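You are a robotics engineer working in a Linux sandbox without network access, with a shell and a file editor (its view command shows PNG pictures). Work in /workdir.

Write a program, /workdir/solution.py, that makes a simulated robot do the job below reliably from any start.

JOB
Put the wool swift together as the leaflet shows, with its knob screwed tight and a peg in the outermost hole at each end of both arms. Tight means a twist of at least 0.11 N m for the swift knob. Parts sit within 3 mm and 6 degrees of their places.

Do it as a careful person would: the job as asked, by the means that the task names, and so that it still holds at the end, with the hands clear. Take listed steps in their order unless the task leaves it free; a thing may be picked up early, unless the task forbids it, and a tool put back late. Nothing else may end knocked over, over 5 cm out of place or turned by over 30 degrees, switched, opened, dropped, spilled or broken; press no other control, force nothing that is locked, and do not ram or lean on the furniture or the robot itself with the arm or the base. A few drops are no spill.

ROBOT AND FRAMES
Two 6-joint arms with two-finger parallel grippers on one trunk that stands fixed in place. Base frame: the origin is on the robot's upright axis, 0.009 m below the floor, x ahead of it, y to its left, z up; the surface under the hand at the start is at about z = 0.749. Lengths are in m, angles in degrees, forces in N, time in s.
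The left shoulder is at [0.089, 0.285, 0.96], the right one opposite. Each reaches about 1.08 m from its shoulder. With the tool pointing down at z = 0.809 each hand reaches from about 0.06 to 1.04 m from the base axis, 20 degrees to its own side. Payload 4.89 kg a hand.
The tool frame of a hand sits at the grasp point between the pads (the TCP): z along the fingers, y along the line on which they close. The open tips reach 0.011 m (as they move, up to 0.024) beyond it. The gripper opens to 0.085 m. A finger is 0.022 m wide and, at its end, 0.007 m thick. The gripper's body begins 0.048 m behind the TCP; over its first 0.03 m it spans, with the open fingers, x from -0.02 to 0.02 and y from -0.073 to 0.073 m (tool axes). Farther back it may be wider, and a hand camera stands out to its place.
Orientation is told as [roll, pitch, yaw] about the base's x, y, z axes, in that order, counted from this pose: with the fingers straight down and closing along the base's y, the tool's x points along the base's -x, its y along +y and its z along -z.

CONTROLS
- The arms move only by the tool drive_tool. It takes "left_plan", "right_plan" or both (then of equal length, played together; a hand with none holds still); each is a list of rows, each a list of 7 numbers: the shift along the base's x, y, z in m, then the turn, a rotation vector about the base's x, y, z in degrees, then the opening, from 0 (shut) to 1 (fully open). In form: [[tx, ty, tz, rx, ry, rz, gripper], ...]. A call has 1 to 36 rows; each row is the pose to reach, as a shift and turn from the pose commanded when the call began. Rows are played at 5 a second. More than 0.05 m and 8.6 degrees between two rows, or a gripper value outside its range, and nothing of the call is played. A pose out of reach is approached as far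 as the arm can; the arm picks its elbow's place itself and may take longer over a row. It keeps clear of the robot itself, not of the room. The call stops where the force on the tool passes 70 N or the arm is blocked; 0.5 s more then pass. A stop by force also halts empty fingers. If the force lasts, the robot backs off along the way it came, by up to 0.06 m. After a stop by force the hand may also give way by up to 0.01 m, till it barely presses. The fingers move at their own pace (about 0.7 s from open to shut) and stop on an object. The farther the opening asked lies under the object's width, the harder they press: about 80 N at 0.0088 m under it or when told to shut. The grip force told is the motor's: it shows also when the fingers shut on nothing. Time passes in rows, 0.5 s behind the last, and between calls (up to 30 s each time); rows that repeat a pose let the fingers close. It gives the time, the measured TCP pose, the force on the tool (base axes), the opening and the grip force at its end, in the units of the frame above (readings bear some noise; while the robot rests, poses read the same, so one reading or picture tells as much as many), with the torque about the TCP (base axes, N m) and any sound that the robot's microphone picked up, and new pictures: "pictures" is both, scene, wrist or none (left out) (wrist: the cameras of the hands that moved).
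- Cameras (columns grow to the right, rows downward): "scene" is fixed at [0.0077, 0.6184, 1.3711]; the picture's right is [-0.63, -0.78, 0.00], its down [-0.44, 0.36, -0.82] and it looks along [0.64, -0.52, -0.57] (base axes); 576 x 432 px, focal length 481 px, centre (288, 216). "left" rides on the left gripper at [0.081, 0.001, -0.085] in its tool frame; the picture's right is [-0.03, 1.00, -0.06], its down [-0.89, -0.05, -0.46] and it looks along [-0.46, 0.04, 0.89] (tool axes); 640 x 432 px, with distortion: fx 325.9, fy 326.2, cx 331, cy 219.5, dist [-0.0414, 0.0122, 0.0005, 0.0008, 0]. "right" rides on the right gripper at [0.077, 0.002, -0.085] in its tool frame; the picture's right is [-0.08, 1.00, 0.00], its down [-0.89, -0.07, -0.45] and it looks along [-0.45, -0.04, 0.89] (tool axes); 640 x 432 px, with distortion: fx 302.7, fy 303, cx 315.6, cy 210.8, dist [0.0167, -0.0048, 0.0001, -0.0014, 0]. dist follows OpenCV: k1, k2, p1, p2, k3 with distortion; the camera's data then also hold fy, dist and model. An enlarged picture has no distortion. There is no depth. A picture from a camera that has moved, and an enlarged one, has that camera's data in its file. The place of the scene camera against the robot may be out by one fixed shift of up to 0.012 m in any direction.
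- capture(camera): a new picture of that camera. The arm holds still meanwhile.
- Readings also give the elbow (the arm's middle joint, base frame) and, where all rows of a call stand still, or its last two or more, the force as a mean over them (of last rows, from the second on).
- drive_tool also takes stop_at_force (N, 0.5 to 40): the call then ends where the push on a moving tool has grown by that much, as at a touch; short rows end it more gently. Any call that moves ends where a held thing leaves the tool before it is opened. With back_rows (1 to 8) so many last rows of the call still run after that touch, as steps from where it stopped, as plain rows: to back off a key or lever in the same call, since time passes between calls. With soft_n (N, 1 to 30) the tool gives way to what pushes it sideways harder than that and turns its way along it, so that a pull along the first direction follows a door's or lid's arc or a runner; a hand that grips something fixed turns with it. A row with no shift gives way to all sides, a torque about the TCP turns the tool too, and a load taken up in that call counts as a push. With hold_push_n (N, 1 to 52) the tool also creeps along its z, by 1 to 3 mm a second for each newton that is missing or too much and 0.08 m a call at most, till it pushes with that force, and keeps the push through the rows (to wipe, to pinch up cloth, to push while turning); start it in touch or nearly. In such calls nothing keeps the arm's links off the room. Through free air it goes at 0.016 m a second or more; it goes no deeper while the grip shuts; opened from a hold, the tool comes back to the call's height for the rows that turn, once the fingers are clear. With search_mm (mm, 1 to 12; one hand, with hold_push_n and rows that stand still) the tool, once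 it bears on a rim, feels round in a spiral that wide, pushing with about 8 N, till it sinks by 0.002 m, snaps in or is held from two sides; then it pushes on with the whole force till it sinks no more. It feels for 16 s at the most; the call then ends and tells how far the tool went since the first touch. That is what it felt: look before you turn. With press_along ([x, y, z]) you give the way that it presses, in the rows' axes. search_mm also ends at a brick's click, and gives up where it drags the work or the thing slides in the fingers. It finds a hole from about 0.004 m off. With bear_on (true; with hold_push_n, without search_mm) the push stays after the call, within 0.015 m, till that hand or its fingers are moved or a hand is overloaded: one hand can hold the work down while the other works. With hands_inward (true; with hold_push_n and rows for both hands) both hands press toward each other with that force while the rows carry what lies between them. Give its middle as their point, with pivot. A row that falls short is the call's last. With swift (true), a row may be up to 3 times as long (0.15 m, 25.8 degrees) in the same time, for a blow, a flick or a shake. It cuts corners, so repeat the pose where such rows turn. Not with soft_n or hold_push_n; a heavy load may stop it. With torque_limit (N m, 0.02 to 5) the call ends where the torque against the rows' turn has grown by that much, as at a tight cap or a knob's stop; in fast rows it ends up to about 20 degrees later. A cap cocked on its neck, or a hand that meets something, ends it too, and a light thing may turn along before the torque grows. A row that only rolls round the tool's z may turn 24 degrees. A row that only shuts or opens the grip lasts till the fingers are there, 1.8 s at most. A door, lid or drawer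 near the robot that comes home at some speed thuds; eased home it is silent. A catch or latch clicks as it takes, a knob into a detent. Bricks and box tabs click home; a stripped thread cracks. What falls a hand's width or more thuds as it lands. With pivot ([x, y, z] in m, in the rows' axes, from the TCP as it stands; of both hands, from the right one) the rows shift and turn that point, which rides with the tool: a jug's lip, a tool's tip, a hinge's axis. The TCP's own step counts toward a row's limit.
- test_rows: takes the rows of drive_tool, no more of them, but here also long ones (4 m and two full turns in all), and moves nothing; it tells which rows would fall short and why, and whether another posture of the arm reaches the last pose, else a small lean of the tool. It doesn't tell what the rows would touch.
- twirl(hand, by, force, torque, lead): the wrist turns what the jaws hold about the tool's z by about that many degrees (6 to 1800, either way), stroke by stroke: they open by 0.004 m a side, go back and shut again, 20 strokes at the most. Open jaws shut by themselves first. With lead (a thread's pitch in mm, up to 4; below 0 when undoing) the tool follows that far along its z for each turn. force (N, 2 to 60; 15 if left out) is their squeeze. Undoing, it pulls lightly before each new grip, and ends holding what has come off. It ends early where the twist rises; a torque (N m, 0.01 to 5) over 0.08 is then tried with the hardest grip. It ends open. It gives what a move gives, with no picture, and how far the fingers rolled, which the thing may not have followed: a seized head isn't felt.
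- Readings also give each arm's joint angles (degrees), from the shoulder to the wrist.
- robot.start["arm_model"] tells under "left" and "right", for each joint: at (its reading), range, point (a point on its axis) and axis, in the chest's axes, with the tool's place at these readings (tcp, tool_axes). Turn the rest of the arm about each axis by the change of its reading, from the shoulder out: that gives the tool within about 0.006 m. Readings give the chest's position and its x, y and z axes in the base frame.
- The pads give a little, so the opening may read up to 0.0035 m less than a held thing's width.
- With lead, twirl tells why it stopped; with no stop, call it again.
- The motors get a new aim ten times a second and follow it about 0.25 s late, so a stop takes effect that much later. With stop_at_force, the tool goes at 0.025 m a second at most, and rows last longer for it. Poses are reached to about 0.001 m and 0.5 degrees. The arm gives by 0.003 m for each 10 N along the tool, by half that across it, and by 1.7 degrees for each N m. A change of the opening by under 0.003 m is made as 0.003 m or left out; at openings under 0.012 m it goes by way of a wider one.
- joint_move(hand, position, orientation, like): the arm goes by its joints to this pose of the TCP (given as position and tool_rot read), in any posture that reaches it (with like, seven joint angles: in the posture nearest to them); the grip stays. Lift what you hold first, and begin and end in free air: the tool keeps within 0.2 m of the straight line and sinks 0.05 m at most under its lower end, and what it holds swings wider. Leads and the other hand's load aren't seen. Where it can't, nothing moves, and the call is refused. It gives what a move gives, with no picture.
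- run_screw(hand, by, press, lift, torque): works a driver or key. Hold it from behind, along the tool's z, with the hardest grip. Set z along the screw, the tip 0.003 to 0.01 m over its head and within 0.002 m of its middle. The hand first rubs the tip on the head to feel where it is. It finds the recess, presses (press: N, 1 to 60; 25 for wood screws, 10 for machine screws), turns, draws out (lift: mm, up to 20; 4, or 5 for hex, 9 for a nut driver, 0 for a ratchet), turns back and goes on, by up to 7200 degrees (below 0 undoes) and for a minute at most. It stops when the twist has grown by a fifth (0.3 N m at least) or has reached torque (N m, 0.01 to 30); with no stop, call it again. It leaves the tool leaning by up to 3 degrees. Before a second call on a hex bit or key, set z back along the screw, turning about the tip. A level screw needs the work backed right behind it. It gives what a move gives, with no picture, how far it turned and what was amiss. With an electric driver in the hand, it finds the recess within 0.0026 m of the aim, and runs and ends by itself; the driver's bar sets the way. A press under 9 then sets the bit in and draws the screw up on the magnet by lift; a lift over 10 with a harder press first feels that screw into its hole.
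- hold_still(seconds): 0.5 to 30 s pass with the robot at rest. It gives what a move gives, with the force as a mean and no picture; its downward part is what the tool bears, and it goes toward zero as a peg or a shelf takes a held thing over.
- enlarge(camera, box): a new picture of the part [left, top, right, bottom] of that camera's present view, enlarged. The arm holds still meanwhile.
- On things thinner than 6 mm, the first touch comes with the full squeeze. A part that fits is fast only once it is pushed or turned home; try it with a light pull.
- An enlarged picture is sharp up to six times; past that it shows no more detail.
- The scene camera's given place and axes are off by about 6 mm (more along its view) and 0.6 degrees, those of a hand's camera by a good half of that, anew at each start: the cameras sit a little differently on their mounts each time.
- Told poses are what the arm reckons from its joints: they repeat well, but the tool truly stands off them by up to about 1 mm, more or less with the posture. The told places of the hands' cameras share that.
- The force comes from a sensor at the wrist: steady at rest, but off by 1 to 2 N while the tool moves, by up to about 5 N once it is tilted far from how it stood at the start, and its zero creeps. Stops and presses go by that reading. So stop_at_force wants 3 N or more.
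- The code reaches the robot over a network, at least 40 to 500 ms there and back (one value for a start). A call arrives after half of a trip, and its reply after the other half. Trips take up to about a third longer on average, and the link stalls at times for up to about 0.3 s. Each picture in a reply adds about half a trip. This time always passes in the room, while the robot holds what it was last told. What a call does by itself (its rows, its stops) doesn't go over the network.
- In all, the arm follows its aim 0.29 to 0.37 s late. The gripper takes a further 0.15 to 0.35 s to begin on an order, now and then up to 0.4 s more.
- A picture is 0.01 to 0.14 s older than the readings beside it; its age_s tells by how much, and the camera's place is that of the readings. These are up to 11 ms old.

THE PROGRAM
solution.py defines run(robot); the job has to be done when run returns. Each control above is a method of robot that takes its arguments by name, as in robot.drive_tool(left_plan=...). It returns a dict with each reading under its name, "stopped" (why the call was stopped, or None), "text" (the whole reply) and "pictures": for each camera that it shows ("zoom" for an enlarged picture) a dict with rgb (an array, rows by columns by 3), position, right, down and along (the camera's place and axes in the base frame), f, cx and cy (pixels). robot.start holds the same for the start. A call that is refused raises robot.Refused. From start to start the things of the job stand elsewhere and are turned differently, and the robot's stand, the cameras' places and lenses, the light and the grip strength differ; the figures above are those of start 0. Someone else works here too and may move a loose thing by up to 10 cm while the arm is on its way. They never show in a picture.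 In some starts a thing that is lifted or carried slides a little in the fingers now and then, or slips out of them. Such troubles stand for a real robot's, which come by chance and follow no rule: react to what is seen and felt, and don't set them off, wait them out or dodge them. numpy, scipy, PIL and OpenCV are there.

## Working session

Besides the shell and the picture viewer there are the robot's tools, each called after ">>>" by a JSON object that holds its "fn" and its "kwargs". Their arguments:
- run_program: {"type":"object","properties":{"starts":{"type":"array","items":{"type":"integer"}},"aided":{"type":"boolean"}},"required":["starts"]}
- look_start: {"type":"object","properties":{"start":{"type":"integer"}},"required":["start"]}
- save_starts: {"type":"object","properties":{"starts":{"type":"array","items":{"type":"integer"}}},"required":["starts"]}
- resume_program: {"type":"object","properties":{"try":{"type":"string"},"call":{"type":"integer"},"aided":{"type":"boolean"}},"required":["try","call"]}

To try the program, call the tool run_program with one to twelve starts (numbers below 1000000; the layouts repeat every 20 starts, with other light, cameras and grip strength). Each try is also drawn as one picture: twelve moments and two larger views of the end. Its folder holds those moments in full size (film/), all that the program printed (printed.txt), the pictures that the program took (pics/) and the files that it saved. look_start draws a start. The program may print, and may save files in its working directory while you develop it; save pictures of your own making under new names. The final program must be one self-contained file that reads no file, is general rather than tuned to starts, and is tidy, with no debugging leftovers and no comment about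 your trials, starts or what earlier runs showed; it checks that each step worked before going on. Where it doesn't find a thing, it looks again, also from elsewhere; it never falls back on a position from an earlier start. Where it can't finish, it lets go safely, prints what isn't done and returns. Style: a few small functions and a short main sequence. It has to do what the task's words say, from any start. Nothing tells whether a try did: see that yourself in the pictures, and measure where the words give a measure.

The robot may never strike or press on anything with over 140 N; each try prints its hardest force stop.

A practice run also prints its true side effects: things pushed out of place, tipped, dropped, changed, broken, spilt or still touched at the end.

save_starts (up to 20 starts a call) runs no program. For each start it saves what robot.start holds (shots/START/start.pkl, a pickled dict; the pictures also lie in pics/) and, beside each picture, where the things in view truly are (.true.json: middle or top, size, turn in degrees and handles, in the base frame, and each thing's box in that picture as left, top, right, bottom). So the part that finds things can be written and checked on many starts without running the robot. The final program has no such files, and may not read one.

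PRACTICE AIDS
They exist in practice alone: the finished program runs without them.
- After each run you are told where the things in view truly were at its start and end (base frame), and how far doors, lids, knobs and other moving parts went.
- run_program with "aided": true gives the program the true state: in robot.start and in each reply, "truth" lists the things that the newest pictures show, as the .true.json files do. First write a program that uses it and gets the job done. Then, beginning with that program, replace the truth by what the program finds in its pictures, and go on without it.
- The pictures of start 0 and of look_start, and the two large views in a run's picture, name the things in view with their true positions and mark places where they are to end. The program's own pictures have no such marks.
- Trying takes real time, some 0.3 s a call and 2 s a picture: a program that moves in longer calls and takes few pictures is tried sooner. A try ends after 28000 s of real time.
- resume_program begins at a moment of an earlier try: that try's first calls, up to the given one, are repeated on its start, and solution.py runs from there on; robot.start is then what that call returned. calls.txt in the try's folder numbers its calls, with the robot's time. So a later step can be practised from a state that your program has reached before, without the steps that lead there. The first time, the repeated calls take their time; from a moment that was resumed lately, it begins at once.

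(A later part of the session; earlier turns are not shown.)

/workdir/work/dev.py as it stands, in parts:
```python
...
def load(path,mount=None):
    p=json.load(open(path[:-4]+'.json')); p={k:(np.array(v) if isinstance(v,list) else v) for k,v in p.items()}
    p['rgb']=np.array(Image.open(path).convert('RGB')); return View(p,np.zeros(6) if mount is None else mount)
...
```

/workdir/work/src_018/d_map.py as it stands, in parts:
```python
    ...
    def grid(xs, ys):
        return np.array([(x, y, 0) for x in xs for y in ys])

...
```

```bash
cd /workdir && cat src/h_job.py src/z_debug.py; cat work/dev.py work/mk.sh work/exp_head.py work/resume_head.py
```

```text
# ---------------------------------------------------------------- the job

def inspect(bench, seat, hand):
    """The part that sits on this seat, as measured in close-ups from one side or, failing that, another."""
    sway = 8 if seat.kind == "peg" else 3
    turn = 2 if seat.kind in BARS else 15 * (seat.kind == "knob")
    for yaw in (seat.yaw, hand.easy_yaw(seat.pos) + 60):
        part, support = fit(seat, side_views(bench, hand, seat, yaw), (sway, sway, 2), (0, 0, turn))
        if support > 0.35 and abs(part.pos[2] - seat.pos[2]) < 3 * MM:
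            return part
    raise Trouble(f"the {seat.kind} does not sit in its place")


def set_up_foot(bench):
    """Stand the spindle foot where there is room for the whole swift."""
    locate(bench, "lower arm")
    foot = locate(bench, "spindle foot")
    site = choose_site(bench, foot)
    clear_way(bench, site, site)
    if not np.allclose(site.placed(np.eye(3)), foot.placed(np.eye(3))):
        hand, site = fetch(bench, foot, site)
        put(bench, hand, site, bench.level + 0.003)
        hand.release()
        foot = inspect(bench, site, hand)
    bench.forget(foot)
    bench.swift.append(foot)


def next_seat(bench):
    seat = seats(bench.swift[0])[len(bench.swift)]
    if seat.kind == "knob":
        return seat.standing_at(bench.spindle.pos[2] - 4 * MM)
    return replace(seat, rot=bench.swift[-1].turned(90).rot) if seat.kind == "upper arm" else seat


def wound_back(hand, knob):
    """The knob, turned so that the hand on it has a whole stroke ahead."""
    return knob.turned(hand.easy_yaw(knob.pos) + 162 - knob.yaw)


def stroke(hand):
    """Turn the held knob as far as the wrist goes, and tell whether it is tight. The push keeps the feet still."""
    resisted = any(hand.swing(-157.5, hand.held.pos, 4.5, hold_push_n=20, torque_limit=0.08) for _ in range(2))
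    for _ in range(8 * resisted):
        if hand.torque[2] < TIGHT:
            hand.swing(-3, hand.held.pos, 0.8, hold_push_n=20)
    tight = hand.torque[2] >= TIGHT
    hand.drive(np.zeros((5, 6)), hold_push_n=2)
    return tight


def add_part(bench):
    """Put the next part of the stack on the spindle."""
    seat = next_seat(bench)
    part = locate(bench, seat.kind, seat)
    clear_way(bench, seat, bench.swift[0])
    hand, seat = fetch(bench, part, seat)
    if seat.kind == "knob":
        seat = wound_back(hand, seat)
    tip = measure(bench.spindle, side_views(bench, hand, bench.spindle, seat.yaw), shift=(3, 3, 0.7))
    seat = seat.moved_with(bench.spindle, tip)
    bench.shift_swift(bench.spindle, tip)
    put(bench, hand, seat, tip.pos[2])
    if seat.kind == "knob" and hand.held:
        stroke(hand)
    hand.release()
    bench.swift.append(inspect(bench, seat, hand))


def tighten(bench):
    """Screw the knob down stroke by stroke."""
    knob = bench.swift[-1]
    hand = plan_grip(bench, knob)[0]
    knob = wound_back(hand, knob)
    grip(bench, hand, knob)
    for _ in range(12):
        tight = stroke(hand)
        knob = replace(knob, pos=hand.held.pos * (1, 1, 0) + (knob.pos[2] - PITCH * 315 / 360) * UP)
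        hand.release()
        if tight:
            break
        hand.swing((knob.yaw - hand.tool.yaw) % 360, hand.tool.pos, 23)
        hand.go(grip_pose(knob))
        hand.shut_on(knob)
    else:
        hand.release()
        raise Trouble("the knob did not come tight")
    bench.swift[-1] = inspect(bench, seats(bench.swift[0])[-1], hand)
    bench.tight = True


def enters(hand, end):
    """Sink the held peg in stages and tell whether it went in. One that catches tips the arm with hardly any force."""
    with suppress(Slip):
        for depth in (4, 8, TENON - 1):
            hand.feel_to(hand.tool.raised(end.pos[2] - depth * end.mm - hand.held.base[2]), 3.5, 0.0015)
            now, _ = fit(end, [hand.look(end.raised(0.02))], (0.7, 0.7, 4))
            if now.pos[2] < end.pos[2] - 2.5 * MM:
                return False
    return True


def set_peg(bench, end):
    """Stand a peg in the outermost hole at this end of an arm."""
    seat = end.beside("peg", z=SIZES["peg"][2])
    hand, seat = fetch(bench, locate(bench, "peg", seat), seat)
    end = measure(end, side_views(bench, hand, end, seat.yaw), shift=(4, 15, 2), turn=(0, 0, 5))
    seat.pos = end.pos + seat.size[2] * UP
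    travel(bench, hand, hand.bringing(seat))
    for wiggle in WIGGLES:
        descend(hand, hand.bringing(seat.standing_at(end.pos[2] + 0.015)))
        view = hand.look(end.raised(0.02))
        check_hold(hand, view)
        end = measure(end, [view], shift=(1.5, 3, 0))
        seat.pos = end.pos + seat.size[2] * UP
        poise(hand, seat.standing_at(end.pos[2]), *wiggle)
        if enters(hand, end):
            hand.release()
            bench.swift.append(seat)
            return
        hand.go(hand.tool.raised(0.02), 0.002)
    raise Trouble("a peg did not go into its hole")


def empty_ends(bench):
    """The ends of the arms that have no peg. Pegs that were set earlier are looked at again."""
    for peg in bench.swift[len(STACK):]:
        try:
            inspect(bench, peg, plan_grip(bench, peg)[0])
        except Trouble:
            bench.swift.remove(peg)
    ends = [end for arm in bench.swift if arm.kind in ARMS for end in arm_ends(arm)]
    return [end for end in ends if all(peg.distance(end.pos) > 0.05 for peg in bench.swift[len(STACK):])]


def assemble(bench):
    """Do whatever is left of the job."""
    if not bench.swift:
        set_up_foot(bench)
    while len(bench.swift) < len(STACK):
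        add_part(bench)
    if not bench.tight:
        tighten(bench)
    while ends := empty_ends(bench):
        for end in ends:
            set_peg(bench, end)


def run(robot):
    bench = Bench(robot)
    for aside in (0, 0.04, -0.04, 0.02, -0.02, 0.06):
        try:
            survey(bench, aside)
            assemble(bench)
            break
        except (Trouble, robot.Refused) as trouble:
            print(f"Trouble: {trouble}.")
            let_go(bench)
    else:
        steps = [f"fit the {kind}" for kind in STACK] + ["tighten the knob"] + [f"set peg {n + 1}" for n in range(4)]
        print("Not done:", ", ".join(steps[len(bench.swift) + bench.tight:]))
    for hand in bench.hands:
        hand.park()
    for hand in bench.hands:
        hand.go(hand.first_tool)


# ================================================================ development only
import pickle, time, traceback
np.set_printoptions(precision=4, suppress=True, linewidth=200)
_log = open("log.txt", "w"); _rec = {"fits": [], "surveys": []}
def log(*a): print(*a, file=_log, flush=True)
def _meta(v): return ({k: x for k, x in v.picture.items() if k != "rgb"}, v.mount.copy(), len(v.rgb))
def _t(t): return (t.kind, t.pos.copy(), t.rot.copy(), t.scale)
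_fit = fit
def fit(thing, views, *a, **kw):
    kw.update(zip(("shift", "turn", "scale"), a))
    t, q = _fit(thing, views, **kw)
    log("  FIT %d %s n=%d q=%.2f" % (len(_rec["fits"]), thing.kind, len(views), q), t.pos, "d", np.round(thing.local(t.pos) * 1000, 1),
        "r", np.round(Rotation.from_matrix(thing.rot.T @ t.rot).as_rotvec(degrees=True), 1), "yaw %.1f s %.3f" % (t.yaw, t.scale))
    _rec["fits"].append((_t(thing), [_meta(v) for v in views], kw, _t(t), q, traceback.extract_stack()[-2].name))
    return t, q
_drive = Hand.drive
def _logged_drive(self, rows, **kw):
    try: return _drive(self, rows, **kw)
    finally:
        r = self.reply
        log("%4d %6.1f %s n=%d" % (self.robot.calls, r["time_s"], self.side[0], len(rows)), self.tool.pos, r[self.side + "_tool_rot"], "w%.1f" % (self.width * 1000), "F", self.force, "Tz", self.torque[2],
            {k: v for k, v in kw.items() if k != "pivot"} or "", (r["stopped"] or "")[:110])
Hand.drive = _logged_drive
_read = Hand.read
def _kept_read(self, reply): self.reply = reply; _read(self, reply)
Hand.read = _kept_read
_map_init = TableMap.__init__
def _kept_map(self, views, z): _rec["surveys"].append(([_meta(v) for v in views], z)); _map_init(self, views, z)
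TableMap.__init__ = _kept_map
_calibrate = calibrate
def calibrate(hand, hole):
    p = _calibrate(hand, hole); log("CAL", hand.side, hand.mount, p.pos, p.scale); return p
class _Counted:
    def __init__(self, robot): self.r, self.calls, self.start, self.Refused = robot, 0, robot.start, robot.Refused
    def __getattr__(self, name):
        def call(**kw):
            self.calls += 1
            r = getattr(self.r, name)(**kw)
            for t in r.get("truth") or []:
                line = (t["name"], t["centre"], t["yaw"], t["tilt"], t["foot_top_z"])
                if str(line) not in _truths: _truths.add(str(line)); log("      TRUTH", *line)
            for k in r:
                if "sound" in k or "heard" in k: log("   SOUND", r[k]); print(self.calls, "sound", r[k])
            return r
        return call
_truths = set()
def _traced(name):
    f = globals()[name]
    def g(bench, *a, **kw):
        log("==", name, *[getattr(x, "kind", getattr(x, "side", x)) for x in a], "call", bench.hands[0].robot.calls)
        if name in ("add_part", "set_peg", "straighten_arms"):
            _rec.setdefault("states", {})[bench.hands[0].robot.calls] = (name, bench.level, bench.scale, [h.mount.copy() for h in bench.hands], [_t(t) for t in bench.swift], [_t(t) for t in bench.loose])
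        try: return f(bench, *a, **kw)
        except Trouble as t: log("!! TROUBLE in", name, t); raise
    globals()[name] = g
for _n in "survey locate fetch set_down put tighten inspect check_pegs set_peg add_part let_go set_up_foot".split():
    if _n in globals(): _traced(_n)
_run = run
def run(robot):
    t0 = time.time(); robot = _Counted(robot)
    try: _run(robot)
    except Exception as e: print("CRASH", repr(e)[:300], [(f.name, f.lineno) for f in traceback.extract_tb(e.__traceback__)][1:]); log(traceback.format_exc())
    finally:
        pickle.dump(_rec, open("rec.pkl", "wb")); print("calls", robot.calls, "real %.0f s" % (time.time() - t0), "cpu %.0f" % time.process_time())
import json,glob,os,sys,pickle,time
from PIL import Image
for f in sorted(glob.glob('/workdir/src/[a-y]_*.py')): exec(compile(open(f).read(),f,'exec'))
np.set_printoptions(precision=4,suppress=True,linewidth=160)
def load(path,mount=None):
    p=json.load(open(path[:-4]+'.json')); p={k:(np.array(v) if isinstance(v,list) else v) for k,v in p.items()}
    p['rgb']=np.array(Image.open(path).convert('RGB')); return View(p,np.zeros(6) if mount is None else mount)
def overlay(view,*things,gain=1):
    im=np.clip(255*(view.rgb/255.)**(1/gain),0,255).astype(np.uint8).copy()
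    for t,c in zip(things,[(255,255,0),(255,0,255),(0,255,255)]):
        for p in outline(t,view)[0]: cv2.circle(im,tuple(int(round(x*8)) for x in p),9,c,-1,cv2.LINE_AA,3)
    return im
def sheet(ims,name,cols=3,w=640):
    ims=[cv2.resize(i,(w,w*435//640),interpolation=cv2.INTER_AREA) for i in ims]
    while len(ims)%cols: ims.append(ims[0]*0)
    Image.fromarray(np.vstack([np.hstack(ims[i:i+cols]) for i in range(0,len(ims),cols)])).save('/workdir/work/'+name+'.png')
class Rec:
    def __init__(s,run):
        s.run=glob.glob('/workdir/runs/'+run)[0] if not run.startswith('/') else run
        s.r=pickle.load(open(s.run+'/rec.pkl','rb')); s.idx={}
        for f in sorted(glob.glob(s.run+'/pics/*.json')):
            if f.endswith('true.json'): continue
            j=json.load(open(f)); s.idx[s.key(j)]=f[:-5]+'.png'
    def key(s,j): return tuple(np.round([*j['position'],*j['along'],j['cx'],j['cy'],j.get('age_s',0)],4))
    def view(s,m):
        v=load(s.idx[s.key(m[0])],m[1].copy()); v.rgb=v.rgb[:m[2]]; return v
    def fit(s,i):
        g,vs,kw,t,q,who=s.r['fits'][i]; return Thing(*g),[s.view(m) for m in vs],kw,Thing(*t),q
    def survey(s,i=-1):
        vs,z=s.r['surveys'][i]; return [s.view(m) for m in vs],z
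def label(im,t): cv2.putText(im,t,(8,30),0,0.9,(0,255,255),2); return im
# experiment build: library + resume helpers + stdin
cd /workdir; (cat src/[a-y]_*.py; echo "import pickle"; echo "np.set_printoptions(precision=2, suppress=True, linewidth=200)"; cat work/resume_head.py -) > solution.py; python work/names.py | head -1
import numpy as np
class X:
    def __init__(s, robot, side="right"): s.robot, s.side = robot, side; s.show(robot.start, "start")
    def show(s, r, tag=""):
        h = s.side
        tr = [(t["name"][6:9], t["centre"], t["tilt"], t["foot_top_z"]) for t in r.get("truth") or [] if t["name"] in ("swift arm", "swift peg")]
        arms = " ".join("%d[%d]" % (t[2] if t[2] < 90 else 180 - t[2], round((t[3][1] - t[3][0]) * 1000)) for t in tr if t[0] == "arm")
        pegs = " ".join("%s/%d" % (t[1], t[2]) for t in tr if t[0] == "peg" and (t[1][2] > 0.83 or t[2] > 10))
        if h + "_position" in r: print(tag, r["time_s"], r[h + "_position"], r[h + "_tool_rot"][:2], r[h + "_ft_force"], "arms", arms, pegs, r.get("sound", ""), (r["stopped"] or "")[:30])
        else: print(tag, r.get("time_s"), "arms", arms, pegs)
        return r
    def drive(s, rows, tag="", grip=0, **kw):
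        return s.show(s.robot.drive_tool(**{s.side + "_plan": [[*map(float, row), grip] for row in rows]}, **kw), tag)
    def move(s, x, y, z, n=1, **kw):
        return s.drive([[x * k / n / 1000, y * k / n / 1000, z * k / n / 1000, 0, 0, 0] for k in range(1, n + 1)], "%.1f %.1f %.1f" % (x, y, z), **kw)
    def wait(s, t=0.5): return s.show(s.robot.hold_still(seconds=t), "wait")
    def peek(s): return s.show(s.robot.test_rows(**{s.side + "_plan": [[0, 0, 0, 0, 0, 0, 0]]}), "peek")

def revive(robot, run, call, side):
    """A hand with the calibration of an earlier run."""
    rec = pickle.load(open(f"/workdir/runs/{run}/rec.pkl", "rb"))
    start = pickle.load(open("/workdir/shots/0/start.pkl", "rb"))
    pic = robot.capture(camera=side)
    robot.start = dict(robot.start, arm_model=start["arm_model"], pictures=pic["pictures"])
    hand = Hand(robot, side)
    hand.mount[:] = list(rec["states"].values())[0][3][side == "right"]
    return hand, rec
```

```bash
cd /workdir && tail -40 solution.py; python -c "
import pickle,numpy as np
np.set_printoptions(precision=2,suppress=True,linewidth=200)
d=pickle.load(open('runs/026_start45/out.pkl','rb'))
print(len(d))
p0=np.array(d[0][2])
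prev=None
for t,row,p,r,j in d:
    p=np.array(p)
    print(t,np.round(row,2),'->',np.round((p-prev)*1000,1) if prev is not None else '', 'abs',np.round((p-p0)*1000,1),r)
    prev=p
"
```

```text
import numpy as np, pickle
def run(robot):
    rng = np.random.default_rng(0); out = []
    def mv(rows, tag, **kw):
        r = robot.drive_tool(right_plan=[[*map(float, np.array(row) / 1000), 0, 0, 0, 0] for row in rows], **kw)
        out.append((tag, rows[-1], r["right_position"], r["right_tool_rot"], r["right_joint angles"]))
    mv([[0, 0, 20], [0, 0, 40], [0, 0, 40]], "up")
    for i in range(8):
        for k in range(5):
            d = [*rng.uniform(-0.6, 0.6, 2), -3]; mv([d, d], "diag")
        mv([[0, 0, 15]] * 2, "up")
    for i in range(6):
        for k in range(5):
            d = np.array([*rng.uniform(-0.6, 0.6, 2), -3]); mv([d / 2, d, d], "feel", stop_at_force=5)
        mv([[0, 0, 15]] * 2, "up")
    for i in range(30):
        d = np.array([*rng.uniform(-0.6, 0.6, 2), 0]); mv([d + (3, 3, 3), d + (3, 3, 3), d + (1.5, 1.5, 1.5), d, d], "side")
    for ax in (0, 1):
        for sgn in (1, -1):
            for i in range(12): mv([np.eye(3)[ax] * 0.2 * sgn] * 2, "step")
    pickle.dump(out, open("out.pkl", "wb"))
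163
up [ 0  0 40] ->  abs [0. 0. 0.] [0.2, 0.2, 20.5]
diag [ 0.16 -0.28 -3.  ] -> [-0.1  0.  -2.9] abs [-0.1  0.  -2.9] [0.2, 0.2, 20.5]
diag [-0.55 -0.58 -3.  ] -> [-0.4 -1.7 -2.9] abs [-0.5 -1.7 -5.8] [0.2, 0.2, 20.5]
diag [ 0.38  0.5  -3.  ] -> [ 0.4  1.3 -3.4] abs [-0.1 -0.4 -9.2] [0.2, 0.2, 20.5]
diag [ 0.13  0.28 -3.  ] -> [-0.2 -0.2 -2.9] abs [ -0.3  -0.6 -12.1] [0.2, 0.2, 20.5]
diag [ 0.05  0.52 -3.  ] -> [ 0.5  1.2 -2.7] abs [  0.2   0.6 -14.8] [0.2, 0.2, 20.5]
up [ 0  0 15] -> [-0.1 -0.9 15.3] abs [ 0.1 -0.3  0.5] [0.2, 0.2, 20.5]
diag [ 0.38 -0.6  -3.  ] -> [ 0.9 -0.3 -3.2] abs [ 1.  -0.6 -2.7] [0.2, 0.2, 20.5]
diag [ 0.43 -0.56 -3.  ] -> [ 0.3  0.  -2.9] abs [ 1.3 -0.6 -5.6] [0.2, 0.2, 20.5]
diag [ 0.28 -0.39 -3.  ] -> [ 0.3 -1.5 -3.2] abs [ 1.6 -2.1 -8.8] [0.2, 0.2, 20.5]
diag [ 0.44  0.05 -3.  ] -> [ 0.   0.3 -3.1] abs [  1.6  -1.8 -11.9] [0.2, 0.2, 20.5]
diag [-0.24 -0.09 -3.  ] -> [ 0.1  0.1 -2.9] abs [  1.7  -1.7 -14.8] [0.2, 0.2, 20.5]
up [ 0  0 15] -> [-0.2 -0.2 14.9] abs [ 1.5 -1.9  0.1] [0.2, 0.2, 20.5]
diag [-0.57 -0.45 -3.  ] -> [ 0.3  0.  -2.9] abs [ 1.8 -1.9 -2.8] [0.2, 0.2, 20.5]
diag [ 0.2   0.18 -3.  ] -> [-0.2  0.  -3.2] abs [ 1.6 -1.9 -6. ] [0.2, 0.2, 20.5]
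diag [ 0.14 -0.14 -3.  ] -> [-0.1  0.1 -2.9] abs [ 1.5 -1.8 -8.9] [0.2, 0.2, 20.5]
diag [ 0.6   0.58 -3.  ] -> [-0.3  0.2 -3.3] abs [  1.2  -1.6 -12.2] [0.2, 0.2, 20.5]
diag [ 0.22  0.18 -3.  ] -> [ 0.9  0.9 -2.8] abs [  2.1  -0.7 -15. ] [0.2, 0.2, 20.5]
up [ 0  0 15] -> [-0.1 -1.  15.2] abs [ 2.  -1.7  0.2] [0.2, 0.2, 20.5]
diag [ 0.23 -0.13 -3.  ] -> [ 0.   0.1 -3.4] abs [ 2.  -1.6 -3.2] [0.2, 0.2, 20.5]
diag [-0.44  0.27 -3.  ] -> [-0.2  0.1 -2.9] abs [ 1.8 -1.5 -6.1] [0.2, 0.2, 20.5]
diag [ 0.03 -0.23 -3.  ] -> [ 0.2 -0.1 -2.7] abs [ 2.  -1.6 -8.8] [0.2, 0.2, 20.5]
diag [-0.02  0.47 -3.  ] -> [ 0.4  1.2 -2.9] abs [  2.4  -0.4 -11.7] [0.2, 0.2, 20.5]
diag [ 0.52 -0.17 -3.  ] -> [ 0.   0.1 -3.3] abs [  2.4  -0.3 -15. ] [0.2, 0.2, 20.5]
up [ 0  0 15] -> [-0.2 -0.1 14.6] abs [ 2.2 -0.4 -0.4] [0.2, 0.2, 20.5]
diag [ 0.09 -0.21 -3.  ] -> [ 0.3 -0.8 -2. ] abs [ 2.5 -1.2 -2.4] [0.2, 0.2, 20.5]
diag [ 0.11 -0.19 -3.  ] -> [ 0.   0.1 -3. ] abs [ 2.5 -1.1 -5.4] [0.2, 0.2, 20.5]
diag [-0.13  0.47 -3.  ] -> [ 0.   0.  -3.1] abs [ 2.5 -1.1 -8.5] [0.2, 0.2, 20.5]
diag [-0.33  0.15 -3.  ] -> [ 0.  -0.1 -3. ] abs [  2.5  -1.2 -11.5] [0.2, 0.2, 20.5]
diag [-0.5  0.4 -3. ] -> [-0.8  0.5 -3. ] abs [  1.7  -0.7 -14.5] [0.2, 0.2, 20.5]
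up [ 0  0 15] -> [-0.1  0.1 14.9] abs [ 1.6 -0.6  0.4] [0.2, 0.2, 20.5]
diag [ 0.34 -0.31 -3.  ] -> [ 0.3 -0.3 -2.8] abs [ 1.9 -0.9 -2.4] [0.2, 0.2, 20.5]
diag [ 0.45 -0.53 -3.  ] -> [ 0.9  0.1 -3.1] abs [ 2.8 -0.8 -5.5] [0.2, 0.2, 20.5]
diag [-0.2  -0.42 -3.  ] -> [-0.4 -0.8 -3.3] abs [ 2.4 -1.6 -8.8] [0.2, 0.2, 20.5]
diag [-0.06  0.36 -3.  ] -> [-0.1 -0.1 -3.2] abs [  2.3  -1.7 -12. ] [0.2, 0.2, 20.5]
diag [-0.32 -0.54 -3.  ] -> [ 0.3 -0.1 -2.9] abs [  2.6  -1.8 -14.9] [0.2, 0.2, 20.5]
up [ 0  0 15] -> [-0.1  0.1 14.9] abs [ 2.5 -1.7  0. ] [0.2, 0.2, 20.5]
diag [-0.11 -0.36 -3.  ] -> [-0.6 -0.8 -2.9] abs [ 1.9 -2.5 -2.9] [0.2, 0.2, 20.5]
diag [-0.49  0.1  -3.  ] -> [-1.   0.4 -3.1] abs [ 0.9 -2.1 -6. ] [0.2, 0.2, 20.5]
diag [-0.24  0.21 -3.  ] -> [ 0.2 -0.2 -2.8] abs [ 1.1 -2.3 -8.8] [0.2, 0.2, 20.5]
diag [-0.36  0.53 -3.  ] -> [ 0.2  1.  -3.2] abs [  1.3  -1.3 -12. ] [0.2, 0.2, 20.5]
diag [-0.16 -0.47 -3.  ] -> [-0.8 -0.1 -2.7] abs [  0.5  -1.4 -14.7] [0.2, 0.2, 20.5]
up [ 0  0 15] -> [-0.1 -0.2 15. ] abs [ 0.4 -1.6  0.3] [0.2, 0.2, 20.5]
diag [ 0.15  0.51 -3.  ] -> [ 0.1  0.  -3. ] abs [ 0.5 -1.6 -2.7] [0.2, 0.2, 20.5]
diag [-0.07  0.55 -3.  ] -> [ 0.   1.1 -2.9] abs [ 0.5 -0.5 -5.6] [0.2, 0.2, 20.5]
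diag [-0.   -0.09 -3.  ] -> [ 0.2  0.1 -3.1] abs [ 0.7 -0.4 -8.7] [0.2, 0.2, 20.5]
diag [ 0.14  0.59 -3.  ] -> [-0.1 -0.2 -3. ] abs [  0.6  -0.6 -11.7] [0.2, 0.2, 20.5]
diag [ 0.54 -0.05 -3.  ] -> [-0.1  0.1 -3.2] abs [  0.5  -0.5 -14.9] [0.2, 0.2, 20.5]
up [ 0  0 15] -> [ 0.6 -0.4 15.5] abs [ 1.1 -0.9  0.6] [0.2, 0.2, 20.5]
feel [ 0.31 -0.   -3.  ] -> [ 0.2  0.2 -3. ] abs [ 1.3 -0.7 -2.4] [0.2, 0.2, 20.5]
feel [ 0.04  0.34 -3.  ] -> [ 0.1  0.4 -3.7] abs [ 1.4 -0.3 -6.1] [0.2, 0.2, 20.5]
feel [-0.1   0.28 -3.  ] -> [-0.3  0.1 -2.6] abs [ 1.1 -0.2 -8.7] [0.2, 0.2, 20.5]
feel [ 0.25  0.52 -3.  ] -> [ 0.6  1.3 -3.1] abs [  1.7   1.1 -11.8] [0.2, 0.2, 20.5]
feel [-0.46  0.27 -3.  ] -> [-0.2 -0.4 -2.5] abs [  1.5   0.7 -14.3] [0.2, 0.2, 20.5]
up [ 0  0 15] -> [ 0.2 -0.1 14.2] abs [ 1.7  0.6 -0.1] [0.2, 0.2, 20.5]
feel [ 0.51  0.56 -3.  ] -> [ 0.3  1.  -2.6] abs [ 2.   1.6 -2.7] [0.2, 0.2, 20.5]
feel [-0.58  0.44 -3.  ] -> [-1.1  0.6 -2.5] abs [ 0.9  2.2 -5.2] [0.2, 0.2, 20.5]
feel [ 0.58  0.55 -3.  ] -> [ 1.3  0.6 -3.6] abs [ 2.2  2.8 -8.8] [0.2, 0.2, 20.5]
feel [-0.42  0.57 -3.  ] -> [-0.8  0.1 -3.1] abs [  1.4   2.9 -11.9] [0.2, 0.2, 20.5]
feel [ 0.47  0.39 -3.  ] -> [ 0.4  1.1 -2.6] abs [  1.8   4.  -14.5] [0.2, 0.2, 20.5]
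up [ 0  0 15] -> [ 0.3 -0.3 15. ] abs [2.1 3.7 0.5] [0.2, 0.2, 20.5]
feel [-0.02 -0.32 -3.  ] -> [ 0.2  0.  -3.4] abs [ 2.3  3.7 -2.9] [0.2, 0.2, 20.5]
feel [ 0.36  0.51 -3.  ] -> [-0.1 -0.1 -2.8] abs [ 2.2  3.6 -5.7] [0.2, 0.2, 20.5]
feel [-0.28  0.05 -3.  ] -> [ 0.2  0.  -2.7] abs [ 2.4  3.6 -8.4] [0.2, 0.2, 20.5]
feel [-0.07  0.52 -3.  ] -> [-0.1  0.  -3. ] abs [  2.3   3.6 -11.4] [0.2, 0.2, 20.5]
feel [-0.55  0.28 -3.  ] -> [-0.6  1.3 -3.8] abs [  1.7   4.9 -15.2] [0.2, 0.2, 20.5]
up [ 0  0 15] -> [ 0.  -0.1 15.7] abs [1.7 4.8 0.5] [0.2, 0.2, 20.5]
feel [ 0.14 -0.57 -3.  ] -> [-0.6 -1.  -3.2] abs [ 1.1  3.8 -2.7] [0.2, 0.2, 20.5]
feel [ 0.26 -0.58 -3.  ] -> [ 1.1 -0.1 -2.6] abs [ 2.2  3.7 -5.3] [0.2, 0.2, 20.5]
feel [ 0.31  0.02 -3.  ] -> [ 0.1 -0.2 -3.1] abs [ 2.3  3.5 -8.4] [0.2, 0.2, 20.5]
feel [ 0.51 -0.52 -3.  ] -> [-0.4 -0.8 -3.6] abs [  1.9   2.7 -12. ] [0.2, 0.2, 20.5]
feel [ 0.41 -0.52 -3.  ] -> [ 0.8 -0.3 -2.8] abs [  2.7   2.4 -14.8] [0.2, 0.2, 20.5]
up [ 0  0 15] -> [ 0.2 -0.2 15.1] abs [2.9 2.2 0.3] [0.2, 0.2, 20.5]
feel [-0.19 -0.08 -3.  ] -> [ 0.1  0.2 -3. ] abs [ 3.   2.4 -2.7] [0.2, 0.2, 20.5]
feel [ 0.56  0.07 -3.  ] -> [ 0.2 -0.1 -2.8] abs [ 3.2  2.3 -5.5] [0.2, 0.2, 20.5]
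feel [-0.29 -0.31 -3.  ] -> [-0.1 -0.1 -3.1] abs [ 3.1  2.2 -8.6] [0.2, 0.2, 20.5]
feel [ 0.47 -0.33 -3.  ] -> [ 0.4 -0.5 -3.3] abs [  3.5   1.7 -11.9] [0.2, 0.2, 20.5]
feel [-0.45 -0.25 -3.  ] -> [-0.3  0.1 -2.7] abs [  3.2   1.8 -14.6] [0.2, 0.2, 20.5]
up [ 0  0 15] -> [ 0.1  0.  15. ] abs [3.3 1.8 0.4] [0.2, 0.2, 20.5]
feel [ 0.1   0.06 -3.  ] -> [ 0.  -0.1 -3. ] abs [ 3.3  1.7 -2.6] [0.2, 0.2, 20.5]
feel [ 0.37  0.07 -3.  ] -> [ 0.4  0.2 -3.1] abs [ 3.7  1.9 -5.7] [0.2, 0.2, 20.5]
feel [-0.25 -0.1  -3.  ] -> [-0.2  0.1 -2.9] abs [ 3.5  2.  -8.6] [0.2, 0.2, 20.5]
feel [ 0.38  0.15 -3.  ] -> [-0.1 -0.2 -3. ] abs [  3.4   1.8 -11.6] [0.2, 0.2, 20.5]
feel [ 0.55 -0.16 -3.  ] -> [ 1.  -0.3 -3.3] abs [  4.4   1.5 -14.9] [0.2, 0.2, 20.5]
up [ 0  0 15] -> [-0.2  0.  15.1] abs [4.2 1.5 0.2] [0.2, 0.2, 20.5]
side [0.06 0.11 0.  ] -> [ 0.  -0.1  0.3] abs [4.2 1.4 0.5] [0.2, 0.2, 20.5]
side [ 0.42 -0.43  0.  ] -> [ 0.9 -0.2 -0.3] abs [5.1 1.2 0.2] [0.2, 0.2, 20.5]
side [-0.11  0.49  0.  ] -> [-0.2  0.1  0.1] abs [4.9 1.3 0.3] [0.2, 0.2, 20.5]
side [-0.55  0.39  0.  ] -> [-0.2  0.9  0.1] abs [4.7 2.2 0.4] [0.2, 0.2, 20.5]
side [-0.1  0.4  0. ] -> [-0.3  0.5  0.2] abs [4.4 2.7 0.6] [0.2, 0.2, 20.5]
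side [-0.59 -0.16  0.  ] -> [-1.6 -0.7 -0.1] abs [2.8 2.  0.5] [0.2, 0.2, 20.5]
side [-0.51  0.18  0.  ] -> [ 0.3  0.5 -0.1] abs [3.1 2.5 0.4] [0.2, 0.2, 20.5]
side [-0.27  0.24  0.  ] -> [-0.6 -0.1  0.3] abs [2.5 2.4 0.7] [0.2, 0.2, 20.5]
side [ 0.53 -0.45  0.  ] -> [ 1.1  0.3 -0.1] abs [3.6 2.7 0.6] [0.2, 0.2, 20.5]
side [ 0.44 -0.53  0.  ] -> [-0.1 -0.8 -0.4] abs [3.5 1.9 0.2] [0.2, 0.2, 20.5]
side [-0.14 -0.08  0.  ] -> [-0.1  0.3  0.6] abs [3.4 2.2 0.8] [0.2, 0.2, 20.5]
side [-0.01  0.57  0.  ] -> [ 0.1  0.4 -0.8] abs [3.5 2.6 0. ] [0.2, 0.2, 20.5]
side [ 0.33 -0.23  0.  ] -> [ 0.5 -0.6  0.1] abs [4.  2.  0.1] [0.2, 0.2, 20.5]
side [-0.28  0.44  0.  ] -> [-1.   0.4  0.5] abs [3.  2.4 0.6] [0.2, 0.2, 20.5]
side [0.46 0.01 0.  ] -> [1.1 0.3 0.2] abs [4.1 2.7 0.8] [0.2, 0.2, 20.5]
side [-0.19  0.59  0.  ] -> [-0.6  0.1 -0.3] abs [3.5 2.8 0.5] [0.2, 0.2, 20.5]
side [-0.22 -0.38  0.  ] -> [-0.2 -0.5 -0.1] abs [3.3 2.3 0.4] [0.2, 0.2, 20.5]
side [0.46 0.37 0.  ] -> [1.  1.2 0.1] abs [4.3 3.5 0.5] [0.2, 0.2, 20.5]
side [0.2  0.55 0.  ] -> [0.4 0.4 0. ] abs [4.7 3.9 0.5] [0.2, 0.2, 20.5]
side [0.51 0.3  0.  ] -> [ 0.5 -0.2 -0.2] abs [5.2 3.7 0.3] [0.2, 0.2, 20.5]
side [ 0.43 -0.3   0.  ] -> [0.  0.1 0.2] abs [5.2 3.8 0.5] [0.2, 0.2, 20.5]
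side [-0.43  0.2   0.  ] -> [-0.2 -0.3 -0.1] abs [5.  3.5 0.4] [0.2, 0.2, 20.5]
side [ 0.26 -0.4   0.  ] -> [-0.4 -0.2  0.2] abs [4.6 3.3 0.6] [0.2, 0.2, 20.5]
side [-0.13  0.49  0.  ] -> [0.6 0.8 0.2] abs [5.2 4.1 0.8] [0.2, 0.2, 20.5]
side [0.07 0.09 0.  ] -> [-0.4  0.2  0. ] abs [4.8 4.3 0.8] [0.2, 0.2, 20.5]
side [-0.37  0.03  0.  ] -> [ 0.  -0.3 -0.2] abs [4.8 4.  0.6] [0.2, 0.2, 20.5]
side [ 0.03 -0.49  0.  ] -> [-0.1 -0.5 -0.4] abs [4.7 3.5 0.2] [0.2, 0.2, 20.5]
side [0.58 0.09 0.  ] -> [0.7 0.1 0.1] abs [5.4 3.6 0.3] [0.2, 0.2, 20.5]
side [-0.59  0.33  0.  ] -> [-1.2  0.4  0.2] abs [4.2 4.  0.5] [0.2, 0.2, 20.5]
side [0.57 0.11 0.  ] -> [ 1.   0.2 -0.1] abs [5.2 4.2 0.4] [0.2, 0.2, 20.5]
step [0.2 0.  0. ] -> [ 0.1  0.  -0.1] abs [5.3 4.2 0.3] [0.2, 0.2, 20.5]
step [0.2 0.  0. ] -> [0. 0. 0.] abs [5.3 4.2 0.3] [0.2, 0.2, 20.5]
step [0.2 0.  0. ] -> [0. 0. 0.] abs [5.3 4.2 0.3] [0.2, 0.2, 20.5]
step [0.2 0.  0. ] -> [ 0.9 -0.4  0.1] abs [6.2 3.8 0.4] [0.2, 0.2, 20.5]
step [0.2 0.  0. ] -> [0.  0.  0.1] abs [6.2 3.8 0.5] [0.2, 0.2, 20.5]
step [0.2 0.  0. ] -> [0. 0. 0.] abs [6.2 3.8 0.5] [0.2, 0.2, 20.5]
step [0.2 0.  0. ] -> [0. 0. 0.] abs [6.2 3.8 0.5] [0.2, 0.2, 20.5]
step [0.2 0.  0. ] -> [0. 0. 0.] abs [6.2 3.8 0.5] [0.2, 0.2, 20.5]
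step [0.2 0.  0. ] -> [ 0.8  0.4 -0.1] abs [7.  4.2 0.4] [0.2, 0.2, 20.5]
step [0.2 0.  0. ] -> [0. 0. 0.] abs [7.  4.2 0.4] [0.2, 0.2, 20.5]
step [0.2 0.  0. ] -> [0. 0. 0.] abs [7.  4.2 0.4] [0.2, 0.2, 20.5]
step [0.2 0.  0. ] -> [ 0.6 -0.1  0. ] abs [7.6 4.1 0.4] [0.2, 0.2, 20.5]
step [-0.2 -0.  -0. ] -> [-0.1  0.   0.1] abs [7.5 4.1 0.5] [0.2, 0.2, 20.5]
step [-0.2 -0.  -0. ] -> [0. 0. 0.] abs [7.5 4.1 0.5] [0.2, 0.2, 20.5]
step [-0.2 -0.  -0. ] -> [0. 0. 0.] abs [7.5 4.1 0.5] [0.2, 0.2, 20.5]
step [-0.2 -0.  -0. ] -> [-0.4  0.1 -0.3] abs [7.1 4.2 0.2] [0.2, 0.2, 20.5]
step [-0.2 -0.  -0. ] -> [0. 0. 0.] abs [7.1 4.2 0.2] [0.2, 0.2, 20.5]
step [-0.2 -0.  -0. ] -> [0. 0. 0.] abs [7.1 4.2 0.2] [0.2, 0.2, 20.5]
step [-0.2 -0.  -0. ] -> [-1.2  0.4  0.3] abs [5.9 4.6 0.5] [0.2, 0.2, 20.5]
step [-0.2 -0.  -0. ] -> [ 0.   0.  -0.1] abs [5.9 4.6 0.4] [0.2, 0.2, 20.5]
step [-0.2 -0.  -0. ] -> [0.  0.  0.1] abs [5.9 4.6 0.5] [0.2, 0.2, 20.5]
step [-0.2 -0.  -0. ] -> [ 0.   0.  -0.1] abs [5.9 4.6 0.4] [0.2, 0.2, 20.5]
step [-0.2 -0.  -0. ] -> [0.  0.  0.1] abs [5.9 4.6 0.5] [0.2, 0.2, 20.5]
step [-0.2 -0.  -0. ] -> [-0.9 -0.3 -0.2] abs [5.  4.3 0.3] [0.2, 0.2, 20.5]
step [0.  0.2 0. ] -> [0.  0.1 0. ] abs [5.  4.4 0.3] [0.2, 0.2, 20.5]
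step [0.  0.2 0. ] -> [0. 0. 0.] abs [5.  4.4 0.3] [0.2, 0.2, 20.5]
step [0.  0.2 0. ] -> [0. 0. 0.] abs [5.  4.4 0.3] [0.2, 0.2, 20.5]
step [0.  0.2 0. ] -> [ 0.5  0.9 -0.3] abs [5.5 5.3 0. ] [0.2, 0.2, 20.5]
step [0.  0.2 0. ] -> [ 0.  -0.1  0. ] abs [5.5 5.2 0. ] [0.2, 0.2, 20.5]
step [0.  0.2 0. ] -> [0. 0. 0.] abs [5.5 5.2 0. ] [0.2, 0.2, 20.5]
step [0.  0.2 0. ] -> [0. 0. 0.] abs [5.5 5.2 0. ] [0.2, 0.2, 20.5]
step [0.  0.2 0. ] -> [0. 0. 0.] abs [5.5 5.2 0. ] [0.2, 0.2, 20.5]
step [0.  0.2 0. ] -> [0.3 0.7 0. ] abs [5.8 5.9 0. ] [0.2, 0.2, 20.5]
step [0.  0.2 0. ] -> [0.  0.  0.1] abs [5.8 5.9 0.1] [0.2, 0.2, 20.5]
step [0.  0.2 0. ] -> [-1.2  0.4 -0.1] abs [4.6 6.3 0. ] [0.2, 0.2, 20.5]
step [0.  0.2 0. ] -> [0. 0. 0.] abs [4.6 6.3 0. ] [0.2, 0.2, 20.5]
step [-0.  -0.2 -0. ] -> [0. 0. 0.] abs [4.6 6.3 0. ] [0.2, 0.2, 20.5]
step [-0.  -0.2 -0. ] -> [0. 0. 0.] abs [4.6 6.3 0. ] [0.2, 0.2, 20.5]
step [-0.  -0.2 -0. ] -> [0. 0. 0.] abs [4.6 6.3 0. ] [0.2, 0.2, 20.5]
step [-0.  -0.2 -0. ] -> [0. 0. 0.] abs [4.6 6.3 0. ] [0.2, 0.2, 20.5]
step [-0.  -0.2 -0. ] -> [ 0.8 -1.2  0.1] abs [5.4 5.1 0.1] [0.2, 0.2, 20.5]
step [-0.  -0.2 -0. ] -> [ 0.   0.1 -0.1] abs [5.4 5.2 0. ] [0.2, 0.2, 20.5]
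step [-0.  -0.2 -0. ] -> [0. 0. 0.] abs [5.4 5.2 0. ] [0.2, 0.2, 20.5]
step [-0.  -0.2 -0. ] -> [0. 0. 0.] abs [5.4 5.2 0. ] [0.2, 0.2, 20.5]
step [-0.  -0.2 -0. ] -> [0. 0. 0.] abs [5.4 5.2 0. ] [0.2, 0.2, 20.5]
step [-0.  -0.2 -0. ] -> [-0.1 -1.1  0. ] abs [5.3 4.1 0. ] [0.2, 0.2, 20.5]
step [-0.  -0.2 -0. ] -> [ 0.   0.  -0.1] abs [ 5.3  4.1 -0.1] [0.2, 0.2, 20.5]
step [-0.  -0.2 -0. ] -> [0. 0. 0.] abs [ 5.3  4.1 -0.1] [0.2, 0.2, 20.5]
```

```bash
cd /workdir && python -c "
import pickle,numpy as np
np.set_printoptions(precision=2,suppress=True,linewidth=200)
d=pickle.load(open('runs/026_start45/out.pkl','rb'))
P=np.array([x[2] for x in d])*1000; C=np.cumsum([x[1] for x in d],0)
E=P-C; E-=E.mean(0)
tags=np.array([x[0] for x in d])
for t in 'up diag feel side step'.split(): print(t,E[tags==t].mean(0),E[tags==t].std(0))
import matplotlib; matplotlib.use('Agg'); import matplotlib.pyplot as plt
f,a=plt.subplots(3,1,figsize=(16,10))
for k in range(3):
    a[k].plot(E[:,k],'.-'); a[k].grid()
    if k<2: a[k].plot(np.r_[0,np.diff(C[:,k])],'r.')
plt.savefig('work/o.png')
" 2>&1 | tail; python - <<'E'
import pickle,numpy as np
np.set_printoptions(precision=2,suppress=True,linewidth=200)
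d=pickle.load(open('/workdir/runs/026_start45/out.pkl','rb'))
P=np.array([x[2] for x in d])*1000; C=np.cumsum([x[1] for x in d],0)
E=P-C; off=E[[i for i,x in enumerate(d) if x[0]=='side']].mean(0); P=P-off
for i in range(1,86):
    want=(C[i]-P[i-1])[:2]; got=(P[i]-P[i-1])[:2]
    print(d[i][0][:2],'want',want,'%.2f'%np.hypot(*want),'got',got,'%.2f'%np.hypot(*got),'e',(P[i]-C[i])[:2])
E
```

```text
Traceback (most recent call last):
  File "<string>", line 9, in <module>
    import matplotlib; matplotlib.use('Agg'); import matplotlib.pyplot as plt
    ^^^^^^^^^^^^^^^^^
ModuleNotFoundError: No module named 'matplotlib'
up [-0.03 -0.05 -0.05] [0.24 0.35 0.26]
diag [-0.06  0.01 -0.09] [0.34 0.35 0.22]
feel [-0.04 -0.02  0.06] [0.29 0.28 0.24]
side [ 0.07 -0.02  0.19] [0.31 0.25 0.21]
step [ 0.04  0.04 -0.06] [0.37 0.28 0.21]
di want [ 0.38 -0.7 ] 0.80 got [-0.1  0. ] 0.10 e [-0.48  0.7 ]
di want [-0.07 -1.28] 1.28 got [-0.4 -1.7] 1.75 e [-0.33 -0.42]
di want [0.71 0.92] 1.16 got [0.4 1.3] 1.36 e [-0.31  0.38]
di want [ 0.44 -0.11] 0.45 got [-0.2 -0.2] 0.28 e [-0.64 -0.09]
di want [0.69 0.61] 0.92 got [0.5 1.2] 1.30 e [-0.19  0.59]
up want [ 0.19 -0.59] 0.62 got [-0.1 -0.9] 0.91 e [-0.29 -0.31]
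di want [ 0.67 -0.28] 0.73 got [ 0.9 -0.3] 0.95 e [ 0.23 -0.02]
di want [ 0.2  -0.54] 0.58 got [0.3 0. ] 0.30 e [0.1  0.54]
di want [ 0.17 -0.93] 0.95 got [ 0.3 -1.5] 1.53 e [ 0.13 -0.57]
di want [0.31 0.62] 0.69 got [0.  0.3] 0.30 e [-0.31 -0.32]
di want [0.07 0.23] 0.24 got [0.1 0.1] 0.14 e [ 0.03 -0.13]
up want [-0.03  0.13] 0.13 got [-0.2 -0.2] 0.28 e [-0.17 -0.33]
di want [-0.4  -0.13] 0.42 got [0.3 0. ] 0.30 e [0.7  0.13]
di want [-0.49  0.05] 0.50 got [-0.2  0. ] 0.20 e [ 0.29 -0.05]
di want [-0.16 -0.09] 0.18 got [-0.1  0.1] 0.14 e [0.06 0.19]
di want [0.54 0.39] 0.67 got [-0.3  0.2] 0.36 e [-0.84 -0.19]
di want [1.06 0.37] 1.13 got [0.9 0.9] 1.27 e [-0.16  0.53]
up want [ 0.16 -0.53] 0.56 got [-0.1 -1. ] 1.00 e [-0.26 -0.47]
di want [0.49 0.34] 0.59 got [0.  0.1] 0.10 e [-0.49 -0.24]
di want [0.05 0.5 ] 0.50 got [-0.2  0.1] 0.22 e [-0.25 -0.4 ]
di want [0.28 0.17] 0.33 got [ 0.2 -0.1] 0.22 e [-0.08 -0.27]
di want [0.07 0.74] 0.74 got [0.4 1.2] 1.26 e [0.33 0.46]
di want [ 0.19 -0.63] 0.66 got [0.  0.1] 0.10 e [-0.19  0.73]
up want [ 0.19 -0.73] 0.75 got [-0.2 -0.1] 0.22 e [-0.39  0.63]
di want [ 0.47 -0.84] 0.97 got [ 0.3 -0.8] 0.85 e [-0.17  0.04]
di want [ 0.29 -0.24] 0.37 got [0.  0.1] 0.10 e [-0.29  0.34]
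di want [0.16 0.13] 0.20 got [0. 0.] 0.00 e [-0.16 -0.13]
di want [-0.17  0.28] 0.33 got [ 0.  -0.1] 0.10 e [ 0.17 -0.38]
di want [-0.67  0.78] 1.03 got [-0.8  0.5] 0.94 e [-0.13 -0.28]
up want [0.13 0.28] 0.31 got [-0.1  0.1] 0.14 e [-0.23 -0.18]
di want [ 0.57 -0.14] 0.59 got [ 0.3 -0.3] 0.42 e [-0.27 -0.16]
di want [ 0.73 -0.36] 0.81 got [0.9 0.1] 0.91 e [0.17 0.46]
di want [-0.37 -0.88] 0.96 got [-0.4 -0.8] 0.89 e [-0.03  0.08]
di want [-0.03  0.27] 0.27 got [-0.1 -0.1] 0.14 e [-0.07 -0.37]
di want [-0.25 -0.17] 0.30 got [ 0.3 -0.1] 0.32 e [0.55 0.07]
up want [-0.55 -0.07] 0.56 got [-0.1  0.1] 0.14 e [0.45 0.17]
di want [-0.57 -0.53] 0.78 got [-0.6 -0.8] 1.00 e [-0.03 -0.27]
di want [-0.46  0.37] 0.59 got [-1.   0.4] 1.08 e [-0.54  0.03]
di want [0.3  0.17] 0.35 got [ 0.2 -0.2] 0.28 e [-0.1  -0.37]
di want [-0.26  0.91] 0.94 got [0.2 1. ] 1.02 e [0.46 0.09]
di want [-0.62 -0.57] 0.84 got [-0.8 -0.1] 0.81 e [-0.18  0.47]
up want [ 0.18 -0.47] 0.50 got [-0.1 -0.2] 0.22 e [-0.28  0.27]
di want [0.43 0.24] 0.50 got [0.1 0. ] 0.10 e [-0.33 -0.24]
di want [0.26 0.79] 0.83 got [0.  1.1] 1.10 e [-0.26  0.31]
di want [ 0.26 -0.4 ] 0.48 got [0.2 0.1] 0.22 e [-0.06  0.5 ]
di want [0.2  0.09] 0.22 got [-0.1 -0.2] 0.22 e [-0.3  -0.29]
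di want [0.84 0.25] 0.88 got [-0.1  0.1] 0.14 e [-0.94 -0.15]
up want [0.94 0.15] 0.95 got [ 0.6 -0.4] 0.72 e [-0.34 -0.55]
fe want [0.65 0.54] 0.85 got [0.2 0.2] 0.28 e [-0.45 -0.34]
fe want [0.49 0.69] 0.84 got [0.1 0.4] 0.41 e [-0.39 -0.29]
fe want [0.28 0.57] 0.63 got [-0.3  0.1] 0.32 e [-0.58 -0.47]
fe want [0.84 0.99] 1.29 got [0.6 1.3] 1.43 e [-0.24  0.31]
fe want [-0.22 -0.04] 0.23 got [-0.2 -0.4] 0.45 e [ 0.02 -0.36]
up want [-0.02  0.36] 0.36 got [ 0.2 -0.1] 0.22 e [ 0.22 -0.46]
fe want [0.29 1.02] 1.06 got [0.3 1. ] 1.04 e [ 0.01 -0.02]
fe want [-0.59  0.46] 0.75 got [-1.1  0.6] 1.25 e [-0.51  0.14]
fe want [1.08 0.41] 1.16 got [1.3 0.6] 1.43 e [0.22 0.19]
fe want [-0.64  0.37] 0.74 got [-0.8  0.1] 0.81 e [-0.16 -0.27]
fe want [0.63 0.66] 0.91 got [0.4 1.1] 1.17 e [-0.23  0.44]
up want [ 0.23 -0.44] 0.50 got [ 0.3 -0.3] 0.42 e [0.07 0.14]
fe want [-0.09 -0.46] 0.47 got [0.2 0. ] 0.20 e [0.29 0.46]
fe want [0.07 0.05] 0.08 got [-0.1 -0.1] 0.14 e [-0.17 -0.15]
fe want [-0.11  0.2 ] 0.23 got [0.2 0. ] 0.20 e [ 0.31 -0.2 ]
fe want [-0.38  0.71] 0.81 got [-0.1  0. ] 0.10 e [ 0.28 -0.71]
fe want [-0.83  0.99] 1.29 got [-0.6  1.3] 1.43 e [0.23 0.31]
up want [-0.23 -0.31] 0.39 got [ 0.  -0.1] 0.10 e [0.23 0.21]
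fe want [-0.1  -0.78] 0.78 got [-0.6 -1. ] 1.17 e [-0.5  -0.22]
fe want [ 0.77 -0.36] 0.85 got [ 1.1 -0.1] 1.10 e [0.33 0.26]
fe want [-0.02 -0.24] 0.24 got [ 0.1 -0.2] 0.22 e [0.12 0.04]
fe want [ 0.39 -0.56] 0.69 got [-0.4 -0.8] 0.89 e [-0.79 -0.24]
fe want [ 1.2  -0.28] 1.23 got [ 0.8 -0.3] 0.85 e [-0.4  -0.02]
up want [0.4  0.02] 0.40 got [ 0.2 -0.2] 0.28 e [-0.2  -0.22]
fe want [0.02 0.13] 0.14 got [0.1 0.2] 0.22 e [0.08 0.07]
fe want [0.47 0.01] 0.47 got [ 0.2 -0.1] 0.22 e [-0.27 -0.11]
fe want [-0.01 -0.2 ] 0.20 got [-0.1 -0.1] 0.14 e [-0.09  0.1 ]
fe want [ 0.55 -0.43] 0.70 got [ 0.4 -0.5] 0.64 e [-0.15 -0.07]
fe want [-0.3  -0.18] 0.35 got [-0.3  0.1] 0.32 e [-0.    0.28]
up want [ 0.   -0.28] 0.28 got [0.1 0. ] 0.10 e [0.1  0.28]
fe want [ 0.   -0.22] 0.22 got [ 0.  -0.1] 0.10 e [-0.    0.12]
fe want [ 0.38 -0.05] 0.38 got [0.4 0.2] 0.45 e [0.02 0.25]
fe want [-0.28 -0.35] 0.45 got [-0.2  0.1] 0.22 e [0.08 0.45]
fe want [ 0.3 -0.3] 0.43 got [-0.1 -0.2] 0.22 e [-0.4  0.1]
fe want [ 0.95 -0.26] 0.99 got [ 1.  -0.3] 1.04 e [ 0.05 -0.04]
up want [-0.05  0.04] 0.06 got [-0.2  0. ] 0.20 e [-0.15 -0.04]
si want [0.22 0.16] 0.27 got [ 0.  -0.1] 0.10 e [-0.22 -0.26]
```

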